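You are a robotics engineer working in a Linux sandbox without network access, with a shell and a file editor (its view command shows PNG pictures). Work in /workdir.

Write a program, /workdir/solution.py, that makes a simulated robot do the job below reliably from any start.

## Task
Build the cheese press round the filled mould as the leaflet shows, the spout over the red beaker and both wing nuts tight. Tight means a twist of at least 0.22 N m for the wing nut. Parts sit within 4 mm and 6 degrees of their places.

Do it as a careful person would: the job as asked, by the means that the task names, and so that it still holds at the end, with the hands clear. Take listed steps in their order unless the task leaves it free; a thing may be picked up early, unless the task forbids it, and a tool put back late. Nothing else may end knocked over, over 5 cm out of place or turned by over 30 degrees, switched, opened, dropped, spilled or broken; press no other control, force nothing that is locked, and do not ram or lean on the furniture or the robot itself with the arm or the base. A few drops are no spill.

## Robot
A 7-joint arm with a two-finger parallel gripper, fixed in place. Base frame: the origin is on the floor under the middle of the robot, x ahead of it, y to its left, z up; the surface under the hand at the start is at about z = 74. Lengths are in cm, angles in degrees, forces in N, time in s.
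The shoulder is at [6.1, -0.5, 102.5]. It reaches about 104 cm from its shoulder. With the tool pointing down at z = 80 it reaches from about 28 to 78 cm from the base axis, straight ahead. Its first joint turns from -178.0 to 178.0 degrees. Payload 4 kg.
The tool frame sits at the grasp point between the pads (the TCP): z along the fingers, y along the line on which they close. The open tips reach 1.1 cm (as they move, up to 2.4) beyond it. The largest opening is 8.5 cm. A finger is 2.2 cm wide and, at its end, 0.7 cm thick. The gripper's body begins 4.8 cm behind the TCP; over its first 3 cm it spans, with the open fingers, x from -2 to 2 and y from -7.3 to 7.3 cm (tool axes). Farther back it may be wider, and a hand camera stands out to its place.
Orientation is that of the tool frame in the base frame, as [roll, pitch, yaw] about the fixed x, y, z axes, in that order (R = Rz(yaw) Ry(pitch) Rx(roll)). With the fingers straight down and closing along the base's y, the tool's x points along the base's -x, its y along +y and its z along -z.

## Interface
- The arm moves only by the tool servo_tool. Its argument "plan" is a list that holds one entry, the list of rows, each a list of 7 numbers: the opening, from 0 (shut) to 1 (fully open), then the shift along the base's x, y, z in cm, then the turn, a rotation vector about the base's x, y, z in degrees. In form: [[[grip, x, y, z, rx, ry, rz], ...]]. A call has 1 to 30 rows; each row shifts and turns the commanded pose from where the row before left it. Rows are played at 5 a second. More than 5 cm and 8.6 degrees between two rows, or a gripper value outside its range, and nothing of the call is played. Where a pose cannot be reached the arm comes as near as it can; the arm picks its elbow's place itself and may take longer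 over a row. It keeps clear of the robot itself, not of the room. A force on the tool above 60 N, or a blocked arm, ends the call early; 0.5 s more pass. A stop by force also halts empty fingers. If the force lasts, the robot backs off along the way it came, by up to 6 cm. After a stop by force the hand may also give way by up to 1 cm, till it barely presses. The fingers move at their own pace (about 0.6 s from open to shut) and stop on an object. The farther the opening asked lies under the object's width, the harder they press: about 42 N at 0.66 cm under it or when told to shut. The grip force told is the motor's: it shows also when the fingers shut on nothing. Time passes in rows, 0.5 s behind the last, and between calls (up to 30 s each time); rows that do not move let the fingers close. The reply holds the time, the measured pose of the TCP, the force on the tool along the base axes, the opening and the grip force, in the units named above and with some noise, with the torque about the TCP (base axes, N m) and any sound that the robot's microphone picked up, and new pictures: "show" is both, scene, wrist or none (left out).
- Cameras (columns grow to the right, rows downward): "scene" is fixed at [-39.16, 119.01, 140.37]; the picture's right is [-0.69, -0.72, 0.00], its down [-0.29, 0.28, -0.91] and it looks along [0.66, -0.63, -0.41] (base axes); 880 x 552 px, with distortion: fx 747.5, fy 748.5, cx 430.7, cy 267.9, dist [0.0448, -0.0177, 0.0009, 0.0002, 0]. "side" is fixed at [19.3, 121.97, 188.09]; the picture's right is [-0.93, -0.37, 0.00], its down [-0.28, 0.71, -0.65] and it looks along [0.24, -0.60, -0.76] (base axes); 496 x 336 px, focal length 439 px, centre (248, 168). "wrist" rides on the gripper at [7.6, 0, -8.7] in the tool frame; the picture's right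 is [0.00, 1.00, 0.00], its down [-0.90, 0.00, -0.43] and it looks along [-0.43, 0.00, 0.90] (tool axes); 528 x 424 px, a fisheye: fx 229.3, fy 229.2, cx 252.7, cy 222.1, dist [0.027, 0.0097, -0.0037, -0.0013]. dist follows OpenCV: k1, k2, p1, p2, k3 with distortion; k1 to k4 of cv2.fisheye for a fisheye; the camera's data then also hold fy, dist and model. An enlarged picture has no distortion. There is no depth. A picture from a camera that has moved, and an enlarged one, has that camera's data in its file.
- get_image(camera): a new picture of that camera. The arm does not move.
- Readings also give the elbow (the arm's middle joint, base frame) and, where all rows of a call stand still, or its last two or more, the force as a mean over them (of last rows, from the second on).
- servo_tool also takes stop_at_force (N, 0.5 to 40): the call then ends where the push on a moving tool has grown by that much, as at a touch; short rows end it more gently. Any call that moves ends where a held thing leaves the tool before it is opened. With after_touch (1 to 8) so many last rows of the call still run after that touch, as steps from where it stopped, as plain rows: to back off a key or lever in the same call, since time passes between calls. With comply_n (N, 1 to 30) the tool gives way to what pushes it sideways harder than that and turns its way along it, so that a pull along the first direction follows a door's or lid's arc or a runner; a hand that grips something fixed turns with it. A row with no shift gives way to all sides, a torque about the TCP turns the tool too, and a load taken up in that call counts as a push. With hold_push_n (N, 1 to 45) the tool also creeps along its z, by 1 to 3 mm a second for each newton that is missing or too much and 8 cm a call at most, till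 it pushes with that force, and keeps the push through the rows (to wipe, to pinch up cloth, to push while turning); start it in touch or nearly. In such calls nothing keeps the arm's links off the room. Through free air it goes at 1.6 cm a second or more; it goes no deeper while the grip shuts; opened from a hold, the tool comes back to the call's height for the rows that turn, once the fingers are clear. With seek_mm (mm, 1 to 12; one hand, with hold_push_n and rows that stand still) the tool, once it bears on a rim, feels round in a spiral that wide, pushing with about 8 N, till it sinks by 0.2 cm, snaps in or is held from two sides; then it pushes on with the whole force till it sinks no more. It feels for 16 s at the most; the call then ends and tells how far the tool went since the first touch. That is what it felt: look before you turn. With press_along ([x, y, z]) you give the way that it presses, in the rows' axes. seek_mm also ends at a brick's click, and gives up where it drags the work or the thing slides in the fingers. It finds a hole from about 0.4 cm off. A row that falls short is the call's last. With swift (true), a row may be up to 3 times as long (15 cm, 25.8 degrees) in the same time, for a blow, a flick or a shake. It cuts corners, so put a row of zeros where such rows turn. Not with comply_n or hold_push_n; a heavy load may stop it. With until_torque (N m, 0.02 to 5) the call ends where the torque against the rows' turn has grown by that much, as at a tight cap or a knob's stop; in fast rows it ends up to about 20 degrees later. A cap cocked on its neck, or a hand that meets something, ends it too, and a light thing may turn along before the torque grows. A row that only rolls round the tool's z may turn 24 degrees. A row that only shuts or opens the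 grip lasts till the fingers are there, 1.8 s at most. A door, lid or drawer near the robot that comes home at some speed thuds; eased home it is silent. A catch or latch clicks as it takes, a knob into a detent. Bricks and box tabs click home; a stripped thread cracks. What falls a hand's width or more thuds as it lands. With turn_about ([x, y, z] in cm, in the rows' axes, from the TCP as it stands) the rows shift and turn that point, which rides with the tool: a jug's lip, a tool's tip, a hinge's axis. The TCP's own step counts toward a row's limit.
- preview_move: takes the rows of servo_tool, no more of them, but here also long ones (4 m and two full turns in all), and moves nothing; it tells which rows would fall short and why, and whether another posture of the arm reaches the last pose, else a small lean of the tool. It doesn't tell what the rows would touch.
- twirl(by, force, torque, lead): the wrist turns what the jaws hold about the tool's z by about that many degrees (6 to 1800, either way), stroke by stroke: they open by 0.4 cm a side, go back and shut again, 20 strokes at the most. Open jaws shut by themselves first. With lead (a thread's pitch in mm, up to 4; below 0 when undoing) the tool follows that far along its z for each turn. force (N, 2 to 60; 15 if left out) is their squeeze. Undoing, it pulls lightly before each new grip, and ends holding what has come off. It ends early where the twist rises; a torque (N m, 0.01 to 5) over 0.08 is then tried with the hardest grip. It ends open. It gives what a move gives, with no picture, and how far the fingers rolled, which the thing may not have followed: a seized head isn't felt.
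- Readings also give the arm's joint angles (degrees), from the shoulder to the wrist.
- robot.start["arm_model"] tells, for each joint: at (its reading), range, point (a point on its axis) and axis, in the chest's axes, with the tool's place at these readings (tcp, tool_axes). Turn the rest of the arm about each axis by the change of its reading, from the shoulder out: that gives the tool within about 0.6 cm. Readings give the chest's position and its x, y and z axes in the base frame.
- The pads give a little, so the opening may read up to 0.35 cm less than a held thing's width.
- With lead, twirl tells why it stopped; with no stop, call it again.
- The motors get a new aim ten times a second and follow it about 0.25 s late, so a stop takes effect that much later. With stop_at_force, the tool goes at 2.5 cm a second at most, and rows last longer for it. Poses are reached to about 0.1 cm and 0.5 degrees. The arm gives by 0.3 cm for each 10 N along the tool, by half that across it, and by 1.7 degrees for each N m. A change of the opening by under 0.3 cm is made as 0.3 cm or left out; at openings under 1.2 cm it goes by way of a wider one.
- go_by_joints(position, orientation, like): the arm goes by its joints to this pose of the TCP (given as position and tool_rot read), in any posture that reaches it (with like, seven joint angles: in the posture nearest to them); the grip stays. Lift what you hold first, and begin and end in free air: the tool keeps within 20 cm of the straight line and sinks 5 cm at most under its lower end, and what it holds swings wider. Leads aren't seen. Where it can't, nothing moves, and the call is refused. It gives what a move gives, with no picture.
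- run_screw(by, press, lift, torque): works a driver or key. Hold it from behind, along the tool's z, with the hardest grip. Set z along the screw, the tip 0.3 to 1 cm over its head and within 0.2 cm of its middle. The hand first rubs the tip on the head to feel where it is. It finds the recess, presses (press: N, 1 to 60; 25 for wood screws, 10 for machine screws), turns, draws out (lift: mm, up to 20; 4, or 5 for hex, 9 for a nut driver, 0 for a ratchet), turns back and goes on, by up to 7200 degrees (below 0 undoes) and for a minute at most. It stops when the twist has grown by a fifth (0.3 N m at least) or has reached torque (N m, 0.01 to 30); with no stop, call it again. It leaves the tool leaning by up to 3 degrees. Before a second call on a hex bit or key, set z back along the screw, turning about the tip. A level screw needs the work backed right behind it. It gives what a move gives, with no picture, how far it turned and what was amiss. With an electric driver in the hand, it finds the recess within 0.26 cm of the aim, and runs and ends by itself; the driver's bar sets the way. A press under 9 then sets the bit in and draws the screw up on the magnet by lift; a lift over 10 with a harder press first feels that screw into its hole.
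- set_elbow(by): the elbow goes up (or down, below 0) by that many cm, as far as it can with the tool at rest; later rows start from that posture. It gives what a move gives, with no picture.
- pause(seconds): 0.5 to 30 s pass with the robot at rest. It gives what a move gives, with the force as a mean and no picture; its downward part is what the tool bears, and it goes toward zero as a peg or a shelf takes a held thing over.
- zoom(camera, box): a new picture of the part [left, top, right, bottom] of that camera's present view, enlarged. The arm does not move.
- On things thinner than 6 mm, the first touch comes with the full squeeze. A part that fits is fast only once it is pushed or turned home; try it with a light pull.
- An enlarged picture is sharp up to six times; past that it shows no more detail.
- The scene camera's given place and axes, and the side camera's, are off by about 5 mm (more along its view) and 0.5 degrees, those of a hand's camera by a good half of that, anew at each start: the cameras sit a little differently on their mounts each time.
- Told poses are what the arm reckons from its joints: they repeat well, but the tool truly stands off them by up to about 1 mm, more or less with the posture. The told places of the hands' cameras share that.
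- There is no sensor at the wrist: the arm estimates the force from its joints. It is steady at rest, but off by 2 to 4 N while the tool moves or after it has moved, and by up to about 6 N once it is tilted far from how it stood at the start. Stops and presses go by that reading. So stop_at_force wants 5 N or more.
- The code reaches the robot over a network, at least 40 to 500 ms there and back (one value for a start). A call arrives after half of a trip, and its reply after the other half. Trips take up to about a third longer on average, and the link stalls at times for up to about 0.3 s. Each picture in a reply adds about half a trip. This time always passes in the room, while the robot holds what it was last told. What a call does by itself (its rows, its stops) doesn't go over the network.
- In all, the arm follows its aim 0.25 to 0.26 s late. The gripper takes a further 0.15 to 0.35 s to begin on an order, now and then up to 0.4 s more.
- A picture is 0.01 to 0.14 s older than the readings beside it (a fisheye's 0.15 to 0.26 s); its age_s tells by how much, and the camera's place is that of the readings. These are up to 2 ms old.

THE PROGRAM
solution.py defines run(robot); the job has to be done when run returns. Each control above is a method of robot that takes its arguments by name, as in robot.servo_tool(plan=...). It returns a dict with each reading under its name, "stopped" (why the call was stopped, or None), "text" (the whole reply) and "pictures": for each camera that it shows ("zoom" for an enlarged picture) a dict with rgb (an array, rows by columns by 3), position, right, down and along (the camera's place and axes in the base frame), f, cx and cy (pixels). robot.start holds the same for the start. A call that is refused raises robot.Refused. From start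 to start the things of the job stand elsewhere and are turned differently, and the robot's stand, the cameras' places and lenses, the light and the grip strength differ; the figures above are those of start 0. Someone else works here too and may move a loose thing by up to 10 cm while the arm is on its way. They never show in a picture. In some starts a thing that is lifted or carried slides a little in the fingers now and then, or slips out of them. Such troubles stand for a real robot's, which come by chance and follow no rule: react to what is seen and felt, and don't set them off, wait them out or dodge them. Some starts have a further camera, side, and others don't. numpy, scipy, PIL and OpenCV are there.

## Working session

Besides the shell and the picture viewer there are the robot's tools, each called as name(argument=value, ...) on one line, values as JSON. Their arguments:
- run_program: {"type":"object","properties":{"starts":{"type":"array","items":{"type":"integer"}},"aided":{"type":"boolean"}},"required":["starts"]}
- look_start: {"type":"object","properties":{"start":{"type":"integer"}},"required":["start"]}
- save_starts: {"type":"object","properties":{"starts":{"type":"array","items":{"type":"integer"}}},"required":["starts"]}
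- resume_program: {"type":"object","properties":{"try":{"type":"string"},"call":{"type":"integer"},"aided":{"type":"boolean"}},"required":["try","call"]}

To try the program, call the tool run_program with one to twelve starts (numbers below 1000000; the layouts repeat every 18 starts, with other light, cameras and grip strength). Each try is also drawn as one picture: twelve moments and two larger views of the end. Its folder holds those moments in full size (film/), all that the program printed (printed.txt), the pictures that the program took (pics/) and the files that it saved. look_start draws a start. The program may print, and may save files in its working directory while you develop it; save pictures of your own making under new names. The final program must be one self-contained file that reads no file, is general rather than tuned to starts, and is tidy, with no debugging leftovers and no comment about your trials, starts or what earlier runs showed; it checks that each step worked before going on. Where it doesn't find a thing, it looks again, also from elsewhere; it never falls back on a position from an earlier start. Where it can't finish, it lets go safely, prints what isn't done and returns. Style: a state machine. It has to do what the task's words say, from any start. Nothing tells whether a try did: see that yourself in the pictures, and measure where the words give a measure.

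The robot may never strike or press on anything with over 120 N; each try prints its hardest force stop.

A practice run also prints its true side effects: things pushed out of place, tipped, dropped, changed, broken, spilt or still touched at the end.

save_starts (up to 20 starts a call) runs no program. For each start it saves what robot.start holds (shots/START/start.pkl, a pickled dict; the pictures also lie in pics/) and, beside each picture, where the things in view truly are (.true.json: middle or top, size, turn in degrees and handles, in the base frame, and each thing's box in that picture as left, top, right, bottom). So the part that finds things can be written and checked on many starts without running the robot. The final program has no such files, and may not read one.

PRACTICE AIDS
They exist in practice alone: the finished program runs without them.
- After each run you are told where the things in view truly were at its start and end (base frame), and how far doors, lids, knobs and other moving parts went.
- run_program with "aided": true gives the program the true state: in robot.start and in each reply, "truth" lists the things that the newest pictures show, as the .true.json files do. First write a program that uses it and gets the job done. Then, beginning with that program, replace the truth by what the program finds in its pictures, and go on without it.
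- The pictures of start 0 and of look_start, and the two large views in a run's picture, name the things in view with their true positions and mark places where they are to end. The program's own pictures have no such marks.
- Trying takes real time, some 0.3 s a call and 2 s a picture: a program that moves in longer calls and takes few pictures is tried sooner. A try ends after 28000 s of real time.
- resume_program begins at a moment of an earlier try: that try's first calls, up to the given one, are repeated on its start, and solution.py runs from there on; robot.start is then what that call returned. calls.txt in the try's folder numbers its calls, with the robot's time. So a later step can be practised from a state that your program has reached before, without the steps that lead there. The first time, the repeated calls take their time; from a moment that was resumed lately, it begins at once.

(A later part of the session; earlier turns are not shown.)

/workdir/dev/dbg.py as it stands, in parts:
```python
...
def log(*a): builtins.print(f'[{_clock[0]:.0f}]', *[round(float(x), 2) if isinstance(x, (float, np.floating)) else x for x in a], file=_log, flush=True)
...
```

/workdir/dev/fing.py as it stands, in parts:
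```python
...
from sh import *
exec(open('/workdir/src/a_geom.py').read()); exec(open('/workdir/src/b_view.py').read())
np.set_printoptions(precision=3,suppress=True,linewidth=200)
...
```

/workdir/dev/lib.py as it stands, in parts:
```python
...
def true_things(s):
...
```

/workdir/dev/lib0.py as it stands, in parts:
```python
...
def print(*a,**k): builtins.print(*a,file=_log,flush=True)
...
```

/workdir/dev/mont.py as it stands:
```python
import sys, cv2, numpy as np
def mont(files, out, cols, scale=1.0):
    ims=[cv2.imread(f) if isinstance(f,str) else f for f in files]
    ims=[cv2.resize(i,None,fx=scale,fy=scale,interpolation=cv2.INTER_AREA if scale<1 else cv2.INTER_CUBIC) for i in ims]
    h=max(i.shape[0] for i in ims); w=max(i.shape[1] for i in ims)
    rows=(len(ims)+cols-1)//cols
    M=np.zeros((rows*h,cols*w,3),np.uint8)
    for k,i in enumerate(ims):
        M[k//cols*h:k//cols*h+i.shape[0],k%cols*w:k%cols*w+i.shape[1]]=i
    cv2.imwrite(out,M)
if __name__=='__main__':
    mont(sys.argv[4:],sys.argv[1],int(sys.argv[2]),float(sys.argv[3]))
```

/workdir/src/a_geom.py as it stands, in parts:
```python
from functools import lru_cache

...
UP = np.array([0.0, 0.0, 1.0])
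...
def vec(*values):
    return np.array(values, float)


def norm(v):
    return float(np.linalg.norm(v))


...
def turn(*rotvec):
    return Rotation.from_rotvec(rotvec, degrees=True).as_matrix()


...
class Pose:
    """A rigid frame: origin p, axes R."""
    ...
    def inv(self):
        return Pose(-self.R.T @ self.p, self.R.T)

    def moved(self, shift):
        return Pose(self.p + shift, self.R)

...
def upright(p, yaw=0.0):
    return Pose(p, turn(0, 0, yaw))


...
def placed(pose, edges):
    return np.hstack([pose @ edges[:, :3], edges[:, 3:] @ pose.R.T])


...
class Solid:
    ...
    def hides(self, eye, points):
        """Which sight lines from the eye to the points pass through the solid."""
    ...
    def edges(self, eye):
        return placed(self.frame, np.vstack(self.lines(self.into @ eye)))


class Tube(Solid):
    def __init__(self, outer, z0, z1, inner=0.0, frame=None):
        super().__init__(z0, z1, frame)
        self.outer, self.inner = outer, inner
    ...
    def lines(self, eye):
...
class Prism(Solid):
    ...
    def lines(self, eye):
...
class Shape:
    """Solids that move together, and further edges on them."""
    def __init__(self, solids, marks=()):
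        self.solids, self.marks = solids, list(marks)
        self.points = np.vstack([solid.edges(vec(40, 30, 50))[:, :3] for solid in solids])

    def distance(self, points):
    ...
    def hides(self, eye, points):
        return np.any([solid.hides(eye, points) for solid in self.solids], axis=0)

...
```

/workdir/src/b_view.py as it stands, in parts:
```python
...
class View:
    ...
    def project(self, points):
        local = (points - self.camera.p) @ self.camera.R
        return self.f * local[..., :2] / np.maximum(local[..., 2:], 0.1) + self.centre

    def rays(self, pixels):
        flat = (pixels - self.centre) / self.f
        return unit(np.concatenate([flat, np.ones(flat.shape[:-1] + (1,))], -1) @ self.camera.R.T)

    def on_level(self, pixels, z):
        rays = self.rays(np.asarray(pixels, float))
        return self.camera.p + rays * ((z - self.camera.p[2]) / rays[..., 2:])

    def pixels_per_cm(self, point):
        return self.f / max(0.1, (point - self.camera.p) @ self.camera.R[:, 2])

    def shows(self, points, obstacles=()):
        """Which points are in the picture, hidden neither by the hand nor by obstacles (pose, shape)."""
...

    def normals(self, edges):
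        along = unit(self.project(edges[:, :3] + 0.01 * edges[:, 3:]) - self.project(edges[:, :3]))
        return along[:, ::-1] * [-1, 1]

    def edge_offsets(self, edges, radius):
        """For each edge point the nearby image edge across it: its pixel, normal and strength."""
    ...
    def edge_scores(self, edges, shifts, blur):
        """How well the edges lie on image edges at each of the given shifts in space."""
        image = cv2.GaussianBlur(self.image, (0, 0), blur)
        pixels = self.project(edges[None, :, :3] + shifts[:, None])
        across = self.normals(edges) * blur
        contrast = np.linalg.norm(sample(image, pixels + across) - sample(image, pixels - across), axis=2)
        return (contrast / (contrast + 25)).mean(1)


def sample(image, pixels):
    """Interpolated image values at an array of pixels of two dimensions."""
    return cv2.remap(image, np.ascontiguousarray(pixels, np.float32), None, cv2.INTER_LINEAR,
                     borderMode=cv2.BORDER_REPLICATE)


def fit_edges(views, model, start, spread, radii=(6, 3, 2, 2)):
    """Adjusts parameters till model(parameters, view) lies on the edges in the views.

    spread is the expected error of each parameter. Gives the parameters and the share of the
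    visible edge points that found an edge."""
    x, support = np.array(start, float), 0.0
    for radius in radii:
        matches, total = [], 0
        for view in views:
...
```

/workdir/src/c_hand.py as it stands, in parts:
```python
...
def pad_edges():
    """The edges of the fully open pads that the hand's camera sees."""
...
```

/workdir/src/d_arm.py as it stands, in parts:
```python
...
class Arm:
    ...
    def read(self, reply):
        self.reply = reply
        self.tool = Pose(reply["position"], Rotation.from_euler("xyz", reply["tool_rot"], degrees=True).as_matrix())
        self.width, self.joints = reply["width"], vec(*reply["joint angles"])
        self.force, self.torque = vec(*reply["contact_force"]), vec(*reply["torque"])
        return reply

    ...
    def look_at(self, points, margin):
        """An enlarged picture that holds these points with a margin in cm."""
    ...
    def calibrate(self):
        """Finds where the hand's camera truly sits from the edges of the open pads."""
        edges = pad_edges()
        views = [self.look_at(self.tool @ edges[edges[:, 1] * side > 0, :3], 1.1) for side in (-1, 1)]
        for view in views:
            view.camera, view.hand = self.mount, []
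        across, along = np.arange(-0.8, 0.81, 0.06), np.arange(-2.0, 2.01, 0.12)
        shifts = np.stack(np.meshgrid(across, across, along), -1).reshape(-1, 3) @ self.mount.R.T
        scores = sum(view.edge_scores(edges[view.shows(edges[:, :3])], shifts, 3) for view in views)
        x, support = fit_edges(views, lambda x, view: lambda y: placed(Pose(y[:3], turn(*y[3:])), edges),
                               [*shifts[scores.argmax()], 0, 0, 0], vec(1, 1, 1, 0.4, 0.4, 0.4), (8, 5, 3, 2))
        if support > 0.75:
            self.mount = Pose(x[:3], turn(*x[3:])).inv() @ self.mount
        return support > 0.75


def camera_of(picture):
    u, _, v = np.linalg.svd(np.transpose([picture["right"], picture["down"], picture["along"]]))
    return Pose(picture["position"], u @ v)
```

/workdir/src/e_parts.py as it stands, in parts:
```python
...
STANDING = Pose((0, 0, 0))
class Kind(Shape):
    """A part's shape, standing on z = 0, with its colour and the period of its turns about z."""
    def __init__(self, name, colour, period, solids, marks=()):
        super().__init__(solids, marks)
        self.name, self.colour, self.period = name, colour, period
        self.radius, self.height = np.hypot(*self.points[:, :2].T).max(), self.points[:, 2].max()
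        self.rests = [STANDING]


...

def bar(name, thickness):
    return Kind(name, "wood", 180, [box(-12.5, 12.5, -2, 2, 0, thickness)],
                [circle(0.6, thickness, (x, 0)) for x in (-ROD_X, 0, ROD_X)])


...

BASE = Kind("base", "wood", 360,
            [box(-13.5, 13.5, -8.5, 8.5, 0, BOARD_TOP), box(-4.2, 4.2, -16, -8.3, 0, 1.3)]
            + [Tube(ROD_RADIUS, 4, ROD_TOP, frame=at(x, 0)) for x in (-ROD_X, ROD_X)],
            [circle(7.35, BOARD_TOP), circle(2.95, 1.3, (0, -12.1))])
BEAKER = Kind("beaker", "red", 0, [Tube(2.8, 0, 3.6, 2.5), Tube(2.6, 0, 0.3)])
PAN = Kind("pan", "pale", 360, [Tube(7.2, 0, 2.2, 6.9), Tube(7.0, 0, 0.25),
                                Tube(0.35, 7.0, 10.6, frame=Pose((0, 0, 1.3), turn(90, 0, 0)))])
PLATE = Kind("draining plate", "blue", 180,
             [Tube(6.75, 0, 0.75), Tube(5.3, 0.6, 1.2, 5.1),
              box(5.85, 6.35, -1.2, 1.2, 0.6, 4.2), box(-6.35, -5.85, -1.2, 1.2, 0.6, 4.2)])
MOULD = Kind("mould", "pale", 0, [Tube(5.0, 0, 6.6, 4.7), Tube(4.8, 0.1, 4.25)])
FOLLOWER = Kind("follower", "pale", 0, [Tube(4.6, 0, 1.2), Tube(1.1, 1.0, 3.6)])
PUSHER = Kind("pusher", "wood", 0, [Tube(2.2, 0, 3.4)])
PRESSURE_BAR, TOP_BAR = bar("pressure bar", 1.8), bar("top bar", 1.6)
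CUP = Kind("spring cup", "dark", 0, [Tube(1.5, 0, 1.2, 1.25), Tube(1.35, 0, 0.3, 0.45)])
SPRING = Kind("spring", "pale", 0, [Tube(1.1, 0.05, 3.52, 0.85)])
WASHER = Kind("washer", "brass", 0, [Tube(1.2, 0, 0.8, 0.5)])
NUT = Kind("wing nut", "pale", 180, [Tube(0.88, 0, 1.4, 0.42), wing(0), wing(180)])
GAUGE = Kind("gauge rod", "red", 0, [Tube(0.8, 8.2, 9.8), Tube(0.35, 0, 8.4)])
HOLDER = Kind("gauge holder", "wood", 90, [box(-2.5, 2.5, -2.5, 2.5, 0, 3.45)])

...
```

```bash
cd /workdir; python3 - <<'EOF'
p='/workdir/src/b_view.py'; s=open(p).read()
i=s.index('def fit_edges')
s=s[:i]+'''def visible_edges(view, shape, pose, obstacles=()):
    edges = shape.edges(pose.inv() @ view.camera.p)
    return edges[view.shows(pose @ edges[:, :3], obstacles)]


def best_shift(views, shape, pose, shifts, blur, obstacles=()):
    """The pose, moved by that one of the shifts which puts its edges best on those in the views."""
    scores = -1e-3 * np.linalg.norm(shifts, axis=1)
    for view in views:
        edges = placed(pose, visible_edges(view, shape, pose, obstacles))
        if len(edges):
            pixels = max(1.0, blur * view.pixels_per_cm(edges[:, :3].mean(0)))
            scores += view.edge_scores(edges[::1 + len(edges) // 250], shifts, pixels)
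    return pose.moved(shifts[scores.argmax()])


def fit_pose(views, shape, pose, spread, obstacles=(), basis=None, reaches=(0.25, 0.15, 0.08, 0.06)):
    """Adjusts a pose till the shape's edges lie on those in the views.

    spread holds the expected errors along and about the axes of the basis. Gives the pose and
    its support: the share of the visible edge points that found an edge."""
    basis = basis or Pose(pose.p)
    relative, x, support = basis.inv() @ pose, np.zeros(6), 0.0

    def posed(y):
        return basis @ Pose(y[:3], turn(*y[3:])) @ relative

    def misses(y):
        trial = posed(y)
        return np.concatenate([((view.project(trial @ points) - pixels) * normals).sum(1)
                               for view, points, pixels, normals in matches])

    for reach in reaches:
        matches, weights, radii = [], [], []
        for view in views:
            edges = visible_edges(view, shape, posed(x), obstacles)
            if len(edges):
                seen = placed(posed(x), edges)
                radius = np.clip(round(reach * view.pixels_per_cm(seen[:, :3].mean(0))), 2, 14)
                pixels, normals, strength = view.edge_offsets(seen, radius)
                matches.append((view, edges[:, :3], pixels, normals))
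                weights += list(np.clip((strength - 2) / 6, 0, 1))
                radii += [radius] * len(edges)
        if len(weights) < 15:
            return pose, 0.0
        weights, scale = np.array(weights), np.array(radii) / 4
        for _ in range(4):
            miss = misses(x)
            slope = np.transpose([(misses(x + step) - miss) * 1e3 for step in np.diag(spread) * 1e-3])
            weighted = slope.T * (weights / (1 + (miss / scale) ** 2))
            x = x - spread * np.linalg.solve(weighted @ slope + np.eye(6), weighted @ miss + x / spread)
        support = float(np.mean((abs(misses(x)) < 2.6 * scale) & (weights > 0.3)))
    return posed(x), support


def lattice(*ranges, step):
    """The points of a grid that spans plus and minus the ranges."""
    axes = [np.arange(-(size // step), size // step + 1) * step for size in ranges]
    return np.stack(np.meshgrid(*axes), -1).reshape(-1, len(ranges))


'''
s=s.replace('''    def normals(self, edges):''','''    @cached_property
    def colours(self):
        """Masks of the colour classes, judged against the table's green in the same picture."""
        logs = np.log(cv2.GaussianBlur(self.rgb, (0, 0), 0.7).astype(np.float32) + 8)
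        tints = np.dstack([logs[..., 0] - logs[..., 1], logs[..., 2] - logs[..., 1], logs[..., 1]])
        green = (tints[..., 0] < -0.08) & (tints[..., 1] < -0.02) & (tints[..., 2] > 3.8)
        tints -= np.median(tints[green], 0) if green.mean() > 0.01 else vec(-0.23, -0.12, 5.1)
        red, blue, light = tints.transpose(2, 0, 1)
        wood = (red > 0.3) & (blue < 0.04)
        return {"table": (red < 0.08) & (abs(blue + 0.02) < 0.08),
                "red": red > 0.72,
                "blue": (blue > 0.2) & (red < 0.08),
                "light wood": wood & (red < 0.75) & (light - blue > 0.12),
                "dark wood": wood & (light - blue < 0.2),
                "brass": (red > 0.15) & (red < 0.55) & (blue < -0.04) & (light > -0.6),
                "pale": (red > 0.09) & (red < 0.34) & (blue > -0.2) & (light > -0.55),
                "black": (light < -0.35) & (blue > 0.05) & (red < 0.25)}

    def covered(self, obstacles):
        """A mask of the pixels that these obstacles (pose, shape) cover."""
        mask = np.zeros(self.rgb.shape[:2], np.uint8)
        for pose, shape in obstacles:
            for solid in shape.solids:
                points = pose @ solid.points
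                points = points[(points - self.camera.p) @ self.camera.R[:, 2] > 1]
                if len(points):
                    cv2.fillConvexPoly(mask, cv2.convexHull(np.round(self.project(points)).astype(np.int32)), 1)
        return cv2.dilate(mask, np.ones((3, 3))) > 0

    def normals(self, edges):''')
open(p,'w').write(s)
p='/workdir/src/a_geom.py'; s=open(p).read()
s=s.replace('import lru_cache','import cached_property, lru_cache')
s=s.replace('''        return placed(self.frame, np.vstack(self.lines(self.into @ eye)))
''','''        return placed(self.frame, np.vstack(self.lines(self.into @ eye)))

    @cached_property
    def points(self):
        return self.edges(vec(40, 30, 50))[:, :3]
''')
s=s.replace('''        self.points = np.vstack([solid.edges(vec(40, 30, 50))[:, :3] for solid in solids])
''','''
    @cached_property
    def points(self):
        return np.vstack([solid.points for solid in self.solids])
''')
s=s.replace('''        return np.any([solid.hides(eye, points) for solid in self.solids], axis=0)''','''        return np.any([np.zeros(len(points), bool)] + [solid.hides(eye, points) for solid in self.solids], axis=0)''')
open(p,'w').write(s)
p='/workdir/src/d_arm.py'; s=open(p).read()
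i=s.index("        edges = pad_edges()"); j=s.index("def camera_of")
s=s[:i]+'''        edges = pad_edges()
        pads = Shape([], [edges])
        views = [self.look_at(self.tool @ edges[edges[:, 1] * side > 0, :3], 1.1) for side in (-1, 1)]
        for view in views:
            view.camera, view.hand = self.mount, []
        shifts = (lattice(0.8, 0.8, 1.0, step=0.06) * [1, 1, 2]) @ self.mount.R.T
        pose = best_shift(views, pads, Pose((0, 0, 0)), shifts, 0.05)
        pose, support = fit_pose(views, pads, pose, vec(1, 1, 1, 0.4, 0.4, 0.4), reaches=(0.13, 0.08, 0.05, 0.035))
        if support > 0.75:
            self.mount = pose.inv() @ self.mount
        return support > 0.75


'''+s[j:]
open(p,'w').write(s)
p='/workdir/src/b_view.py'; s=open(p).read()
s=s.replace('''        pixels = self.project(edges[None, :, :3] + shifts[:, None])
        across = self.normals(edges) * blur
        contrast = np.linalg.norm(sample(image, pixels + across) - sample(image, pixels - across), axis=2)
        return (contrast / (contrast + 25)).mean(1)
''','''        across, scores = self.normals(edges) * blur, []
        for some in np.array_split(shifts, 1 + len(shifts) // 5000):
            pixels = self.project(edges[None, :, :3] + some[:, None])
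            contrast = np.linalg.norm(sample(image, pixels + across) - sample(image, pixels - across), axis=2)
            scores.append((contrast / (contrast + 25)).mean(1))
        return np.concatenate(scores)
''')
open(p,'w').write(s)
p='/workdir/src/e_parts.py'; s=open(p).read()
s=s.replace('''def bar(name, thickness):
    return Kind(name, "wood", 180,''','''def bar(name, colour, thickness):
    return Kind(name, colour, 180,''').replace('bar("pressure bar", 1.8), bar("top bar", 1.6)','bar("pressure bar", "light wood", 1.8), bar("top bar", "dark wood", 1.6)')
s=s.replace('"base", "wood"','"base", "light wood"').replace('"pusher", "wood"','"pusher", "light wood"').replace('holder", "wood"','holder", "dark wood"').replace('cup", "dark"','cup", "black"')
open(p,'w').write(s)
EOF
cat > src/f_sight.py <<'EOF'
# ---------------------------------------------------------------- finding things

def match_outline(view, field, kind, pixel, level):
    """The score and pose with which the kind's silhouette fits the field best near the pixel.

    The field is 1 on the kind's colour, -1 on bare table and 0 elsewhere."""
    middle = view.on_level(pixel, level)
    cell = float(np.clip(kind.radius / 16, 0.12, 0.6))
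    slant = norm((middle - view.camera.p)[:2]) / (view.camera.p[2] - level)
    half = int((kind.radius + min(kind.height, 9) * min(slant, 1.5) / 2) / cell) + 5
    slide = int(max(1.5, 0.6 * kind.radius) / cell)
    side = np.arange(-half - slide, half + slide + 1) * cell
    ground = middle + np.dstack([*np.meshgrid(side, side), np.zeros((len(side),) * 2)])
    found = cv2.remap(field, view.project(ground).astype(np.float32), None, cv2.INTER_LINEAR)
    window = ground[slide:-slide, slide:-slide]
    best = (-1.0, None)
    for rest in kind.rests:
        period = kind.period if rest is STANDING else 360
        height = min(np.ptp((rest @ kind.points)[:, 2]), 5)
        spot = view.on_level(pixel, level + height / 2) * [1, 1, 0] + level * UP
        for yaw in np.arange(0, period or 1, 5 if kind.radius > 5 else 10):
            pose = upright(spot, yaw) @ rest
            into = pose.inv()
            inside = kind.hides(into @ view.camera.p, into @ window.reshape(-1, 3)).reshape(window.shape[:2])
            around = (cv2.dilate(inside.astype(np.uint8), np.ones((7, 7))) > 0) & ~inside
            if inside.any() and around.any():
                template = (inside / inside.sum() - around / around.sum()).astype(np.float32) / 2
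                _, score, _, (column, row) = cv2.minMaxLoc(cv2.matchTemplate(found, template, cv2.TM_CCORR))
                if score > best[0]:
                    best = (score, pose.moved(vec(column - slide, row - slide, 0) * cell))
    return best


def sightings(view, kinds, level, known):
    """Things of these kinds that stand on the level and are not among the known (pose, shape).

    Gives (score, kind, pose) for each, the best first."""
    free = ~view.covered(view.hand + list(known))
    table = view.colours["table"] & free
    found = []
    for colour in sorted({kind.colour for kind in kinds}):
        mask = view.colours[colour] & free
        field = mask.astype(np.float32) - (table & ~mask)
        closed = cv2.morphologyEx(mask.astype(np.uint8), cv2.MORPH_CLOSE, np.ones((5, 5)))
        _, labels, stats, pixels = cv2.connectedComponentsWithStats(closed)
        for label in np.flatnonzero(stats[1:, 4] > 25) + 1:
            if view.rays(pixels[label])[2] > -0.35:
                continue
            area = stats[label, 4] / view.pixels_per_cm(view.on_level(pixels[label], level + 1)) ** 2
            rivals = [kind for kind in kinds if kind.colour == colour and 0.3 < area / kind.area < 4.5]
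            border = cv2.dilate((labels == label).astype(np.uint8), np.ones((9, 9))) > (labels == label)
            if rivals and table[border].mean() > 0.2:
                matches = [(*match_outline(view, field, kind, pixels[label], level), kind) for kind in rivals]
                score, pose, kind = max(matches, key=lambda match: match[0])
                if score > 0.52:
                    found.append((score, kind, pose))
    return sorted(found, key=lambda sighting: -sighting[0])


EOF
python3 - <<'EOF'
p='/workdir/src/e_parts.py'; s=open(p).read()
s=s.replace("        self.rests = [STANDING]\n","        self.area = cv2.contourArea(cv2.convexHull(self.points[:, :2].astype(np.float32)))\n        self.rests = [STANDING]\n")
open(p,'w').write(s)
EOF
cat > dev/t1.py <<'EOF'
exec(open('/workdir/dev/lib.py').read())
import time
KS=[BASE,BEAKER,PAN,PLATE,MOULD,FOLLOWER,PUSHER,PRESSURE_BAR,TOP_BAR,CUP,SPRING,WASHER,NUT,HOLDER]
for s in (1,3,6,7,8,11,15,16):
    TT=true_things(s); got={}; bad=[]; t0=time.time()
    for v in views(6,s)[2:]:
        for sc,k,p in sightings(v,KS,74.,[]):
            p2,sup=fit_pose([v],k,p,vec(.5,.5,.01,.01,.01,5))
            d,kk,pp,i=min(((norm(pp.p[:2]-p.p[:2])+3*(kk is not k),kk,pp,i) for i,(kk,pp) in enumerate(TT)),key=lambda x:x[0])
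            if kk is k and d<2:
                e=norm(pp.p[:2]-p2.p[:2]); got.setdefault(i,[]).append((round(sc,2),round(sup,2),round(e,2)))
            else: bad.append(f"{k.name[:6]}{'L' if p.lean>45 else ''} {sc:.2f}/{sup:.2f} @{p.p[0]:.0f},{p.p[1]:.0f}"+(f"({kk.name[:6]})" if d<5 else ''))
    print(s,f'{time.time()-t0:.0f}s','; '.join(f"{k.name[:6]} "+(' '.join(map(str,max(got[i]))) if i in got else 'NONE') for i,(k,p) in enumerate(TT) if k is not GAUGE)); print('    other:',' | '.join(bad))
EOF
python3 dev/t1.py
```

```text
1 7s base 0.76 0.96 0.36; beaker 0.62 0.66 0.41; pan 0.93 0.86 0.37; draini 0.83 0.87 0.26; mould 0.78 0.88 0.33; follow 0.76 0.73 0.46; pusher 0.57 0.94 0.25; pressu 0.81 0.78 0.49; top ba 0.85 0.82 0.36; gauge  0.79 0.99 0.41; spring 0.75 0.92 0.34; spring 0.71 0.92 0.32; spring 0.86 0.53 0.24; spring 0.89 0.72 0.34; washer 0.86 0.68 0.28; washer 0.53 0.78 0.31
    other: gauge  0.67/0.44 @75,63(beaker) | wing nL 0.59/0.61 @50,22 | wing nL 0.54/0.66 @50,22 | wing nL 0.63/0.54 @51,23 | gauge  0.66/0.45 @75,63(beaker) | gauge  0.63/0.56 @75,63(beaker)
3 8s base 0.8 0.98 0.16; beaker 0.64 0.77 0.18; pan 0.92 0.93 0.2; draini 0.85 0.92 0.12; mould 0.81 0.71 0.1; follow 0.82 0.65 0.22; pusher NONE; pressu 0.86 0.85 0.14; top ba NONE; gauge  0.73 0.98 0.14; spring 0.69 0.93 0.21; spring 0.67 0.81 0.08; spring 0.87 0.85 0.17; spring 0.95 0.64 0.22; washer 0.62 0.75 0.15; washer 0.62 0.93 0.13
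    other: gauge  0.66/0.49 @81,62(beaker) | wing nL 0.64/0.87 @51,-7 | wing nL 0.66/0.87 @50,-8 | spring 0.54/0.88 @47,-17(washer) | wing nL 0.84/0.68 @50,-8 | pan 0.80/0.49 @52,48 | gauge  0.65/0.54 @81,62(beaker) | wing nL 0.62/0.95 @46,7 | wing nL 0.58/0.96 @46,7 | wing nL 0.86/0.62 @46,7 | gauge  0.66/0.61 @81,62(beaker) | gauge  0.67/0.57 @81,62(beaker)
6 7s base 0.78 0.95 0.11; beaker 0.61 0.68 0.49; pan 0.81 0.78 0.11; draini 0.83 0.88 0.02; mould NONE; follow 0.73 0.68 0.12; pusher NONE; pressu 0.68 0.68 0.08; top ba 0.87 0.82 0.1; gauge  0.79 0.97 0.04; spring 0.74 0.94 0.16; spring 0.75 0.93 0.15; spring 0.77 0.62 0.11; spring 0.81 0.76 0.19; washer NONE; washer 0.8 0.8 0.1
    other: gauge  0.67/0.34 @83,43(beaker) | spring 0.63/0.65 @47,-4 | spring 0.65/0.67 @47,-4 | spring 0.54/0.56 @52,-27(washer) | spring 0.58/0.24 @47,-4 | pan 0.79/0.35 @52,42 | gauge  0.62/0.55 @83,43(beaker) | spring 0.56/0.58 @48,-1 | wing nL 0.53/0.73 @49,7 | top ba 0.69/0.52 @67,-13(top ba) | spring 0.58/0.84 @48,-1 | wing nL 0.54/0.60 @45,8 | wing nL 0.88/0.64 @47,7 | wing nL 0.84/0.64 @46,-2 | pan 0.65/0.19 @53,40(mould) | gauge  0.60/0.53 @83,43(beaker)
7 8s base 0.79 0.92 0.42; beaker 0.66 0.87 0.45; pan 0.95 0.85 0.43; draini 0.85 0.96 0.43; mould 0.84 0.86 0.43; follow 0.84 0.73 0.51; pusher 0.62 0.95 0.37; pressu 0.85 0.8 0.44; top ba 0.81 0.91 0.44; gauge  0.8 1.0 0.41; spring NONE; spring 0.75 0.86 0.53; spring 0.83 0.74 0.47; spring 0.69 0.9 0.75; washer NONE; washer NONE
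    other: wing n 0.71/0.88 @44,17 | gauge  0.68/0.56 @70,60(beaker) | wing n 0.72/0.85 @44,17 | wing n 0.58/0.75 @44,17 | gauge  0.69/0.57 @71,60(beaker) | mould 0.55/0.55 @64,45 | gauge  0.67/0.55 @70,60(beaker)
8 6s base 0.59 0.94 0.04; beaker 0.61 0.7 0.04; pan 0.91 0.76 0.06; draini 0.86 0.92 0.16; mould NONE; follow 0.74 0.78 0.06; pusher 0.53 0.98 0.08; pressu 0.59 0.68 0.61; top ba 0.9 0.84 0.08; gauge  NONE; spring 0.75 0.92 0.14; spring NONE; spring NONE; spring NONE; washer NONE; washer NONE
    other: spring 0.56/0.86 @43,-20(washer) | gauge  0.62/0.79 @49,66(beaker) | gauge  0.66/0.56 @49,66(beaker) | wing nL 0.61/0.96 @27,41 | gauge  0.60/0.46 @48,66(beaker) | wing nL 0.91/0.67 @27,41
11 8s base 0.79 0.97 0.2; beaker 0.66 0.83 0.33; pan 0.93 0.89 0.21; draini 0.84 0.97 0.19; mould 0.82 0.77 0.23; follow 0.82 0.71 0.14; pusher 0.61 0.98 0.16; pressu 0.86 0.87 0.15; top ba 0.86 0.9 0.19; gauge  0.67 0.89 0.1; spring 0.72 0.99 0.14; spring 0.73 0.92 0.15; spring 0.93 0.53 0.08; spring 0.77 0.81 0.07; washer 0.57 0.98 0.16; washer 0.6 0.91 0.13
    other: wing nL 0.58/0.91 @48,-28 | top ba 0.58/0.60 @65,-2(top ba) | wing nL 0.63/0.92 @48,-28 | wing nL 0.83/0.82 @48,-28 | gauge  0.68/0.56 @80,66(beaker) | wing nL 0.57/0.96 @49,20 | wing nL 0.56/0.88 @49,19 | wing nL 0.90/0.69 @48,20 | gauge  0.69/0.46 @80,66(beaker) | mould 0.58/0.61 @70,52 | gauge  0.67/0.61 @80,66(beaker)
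15 8s base 0.76 0.7 0.35; beaker 0.62 0.67 0.13; pan 0.93 0.7 0.1; draini 0.84 0.9 0.06; mould 0.77 0.79 0.1; follow 0.81 0.75 0.08; pusher 0.56 0.85 0.16; pressu 0.76 0.71 0.14; top ba 0.86 0.99 0.11; gauge  0.81 0.95 0.2; spring 0.76 0.88 0.13; spring 0.68 0.87 0.14; spring 0.87 0.76 0.12; spring 0.66 0.92 0.2; washer NONE; washer NONE
    other: wing nL 0.81/0.76 @41,-11 | gauge  0.64/0.63 @52,47(beaker) | wing nL 0.57/0.88 @47,14 | wing nL 0.52/0.85 @47,14 | wing nL 0.80/0.63 @47,14 | gauge  0.63/0.54 @51,47(beaker) | gauge  0.61/0.54 @51,47(beaker)
16 8s base 0.78 0.92 0.12; beaker 0.62 0.6 0.23; pan 0.93 0.84 0.09; draini 0.81 0.86 0.07; mould 0.73 0.78 0.24; follow 0.77 0.69 0.05; pusher 0.54 0.95 0.09; pressu 0.75 0.78 0.13; top ba 0.79 0.92 0.02; gauge  0.68 0.9 0.08; spring 0.69 0.83 0.04; spring 0.64 0.79 0.1; spring NONE; spring 0.81 0.79 0.08; washer 0.54 0.98 0.01; washer NONE
    other: mould 0.74/0.63 @62,-29(follow) | wing nL 0.73/0.88 @84,-8 | gauge  0.67/0.40 @81,14(beaker) | mould 0.73/0.51 @61,-29(follow) | wing nL 0.80/0.73 @84,-8 | gauge  0.63/0.61 @81,14(beaker) | wing nL 0.66/0.94 @83,-8 | gauge  0.63/0.43 @81,14(beaker) | wing nL 0.92/0.82 @84,-8 | wing nL 0.60/0.98 @44,35 | wing nL 0.74/0.78 @83,-8 | gauge  0.67/0.48 @81,14(beaker) | wing nL 0.54/0.87 @44,34 | wing nL 0.86/0.78 @44,35
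```

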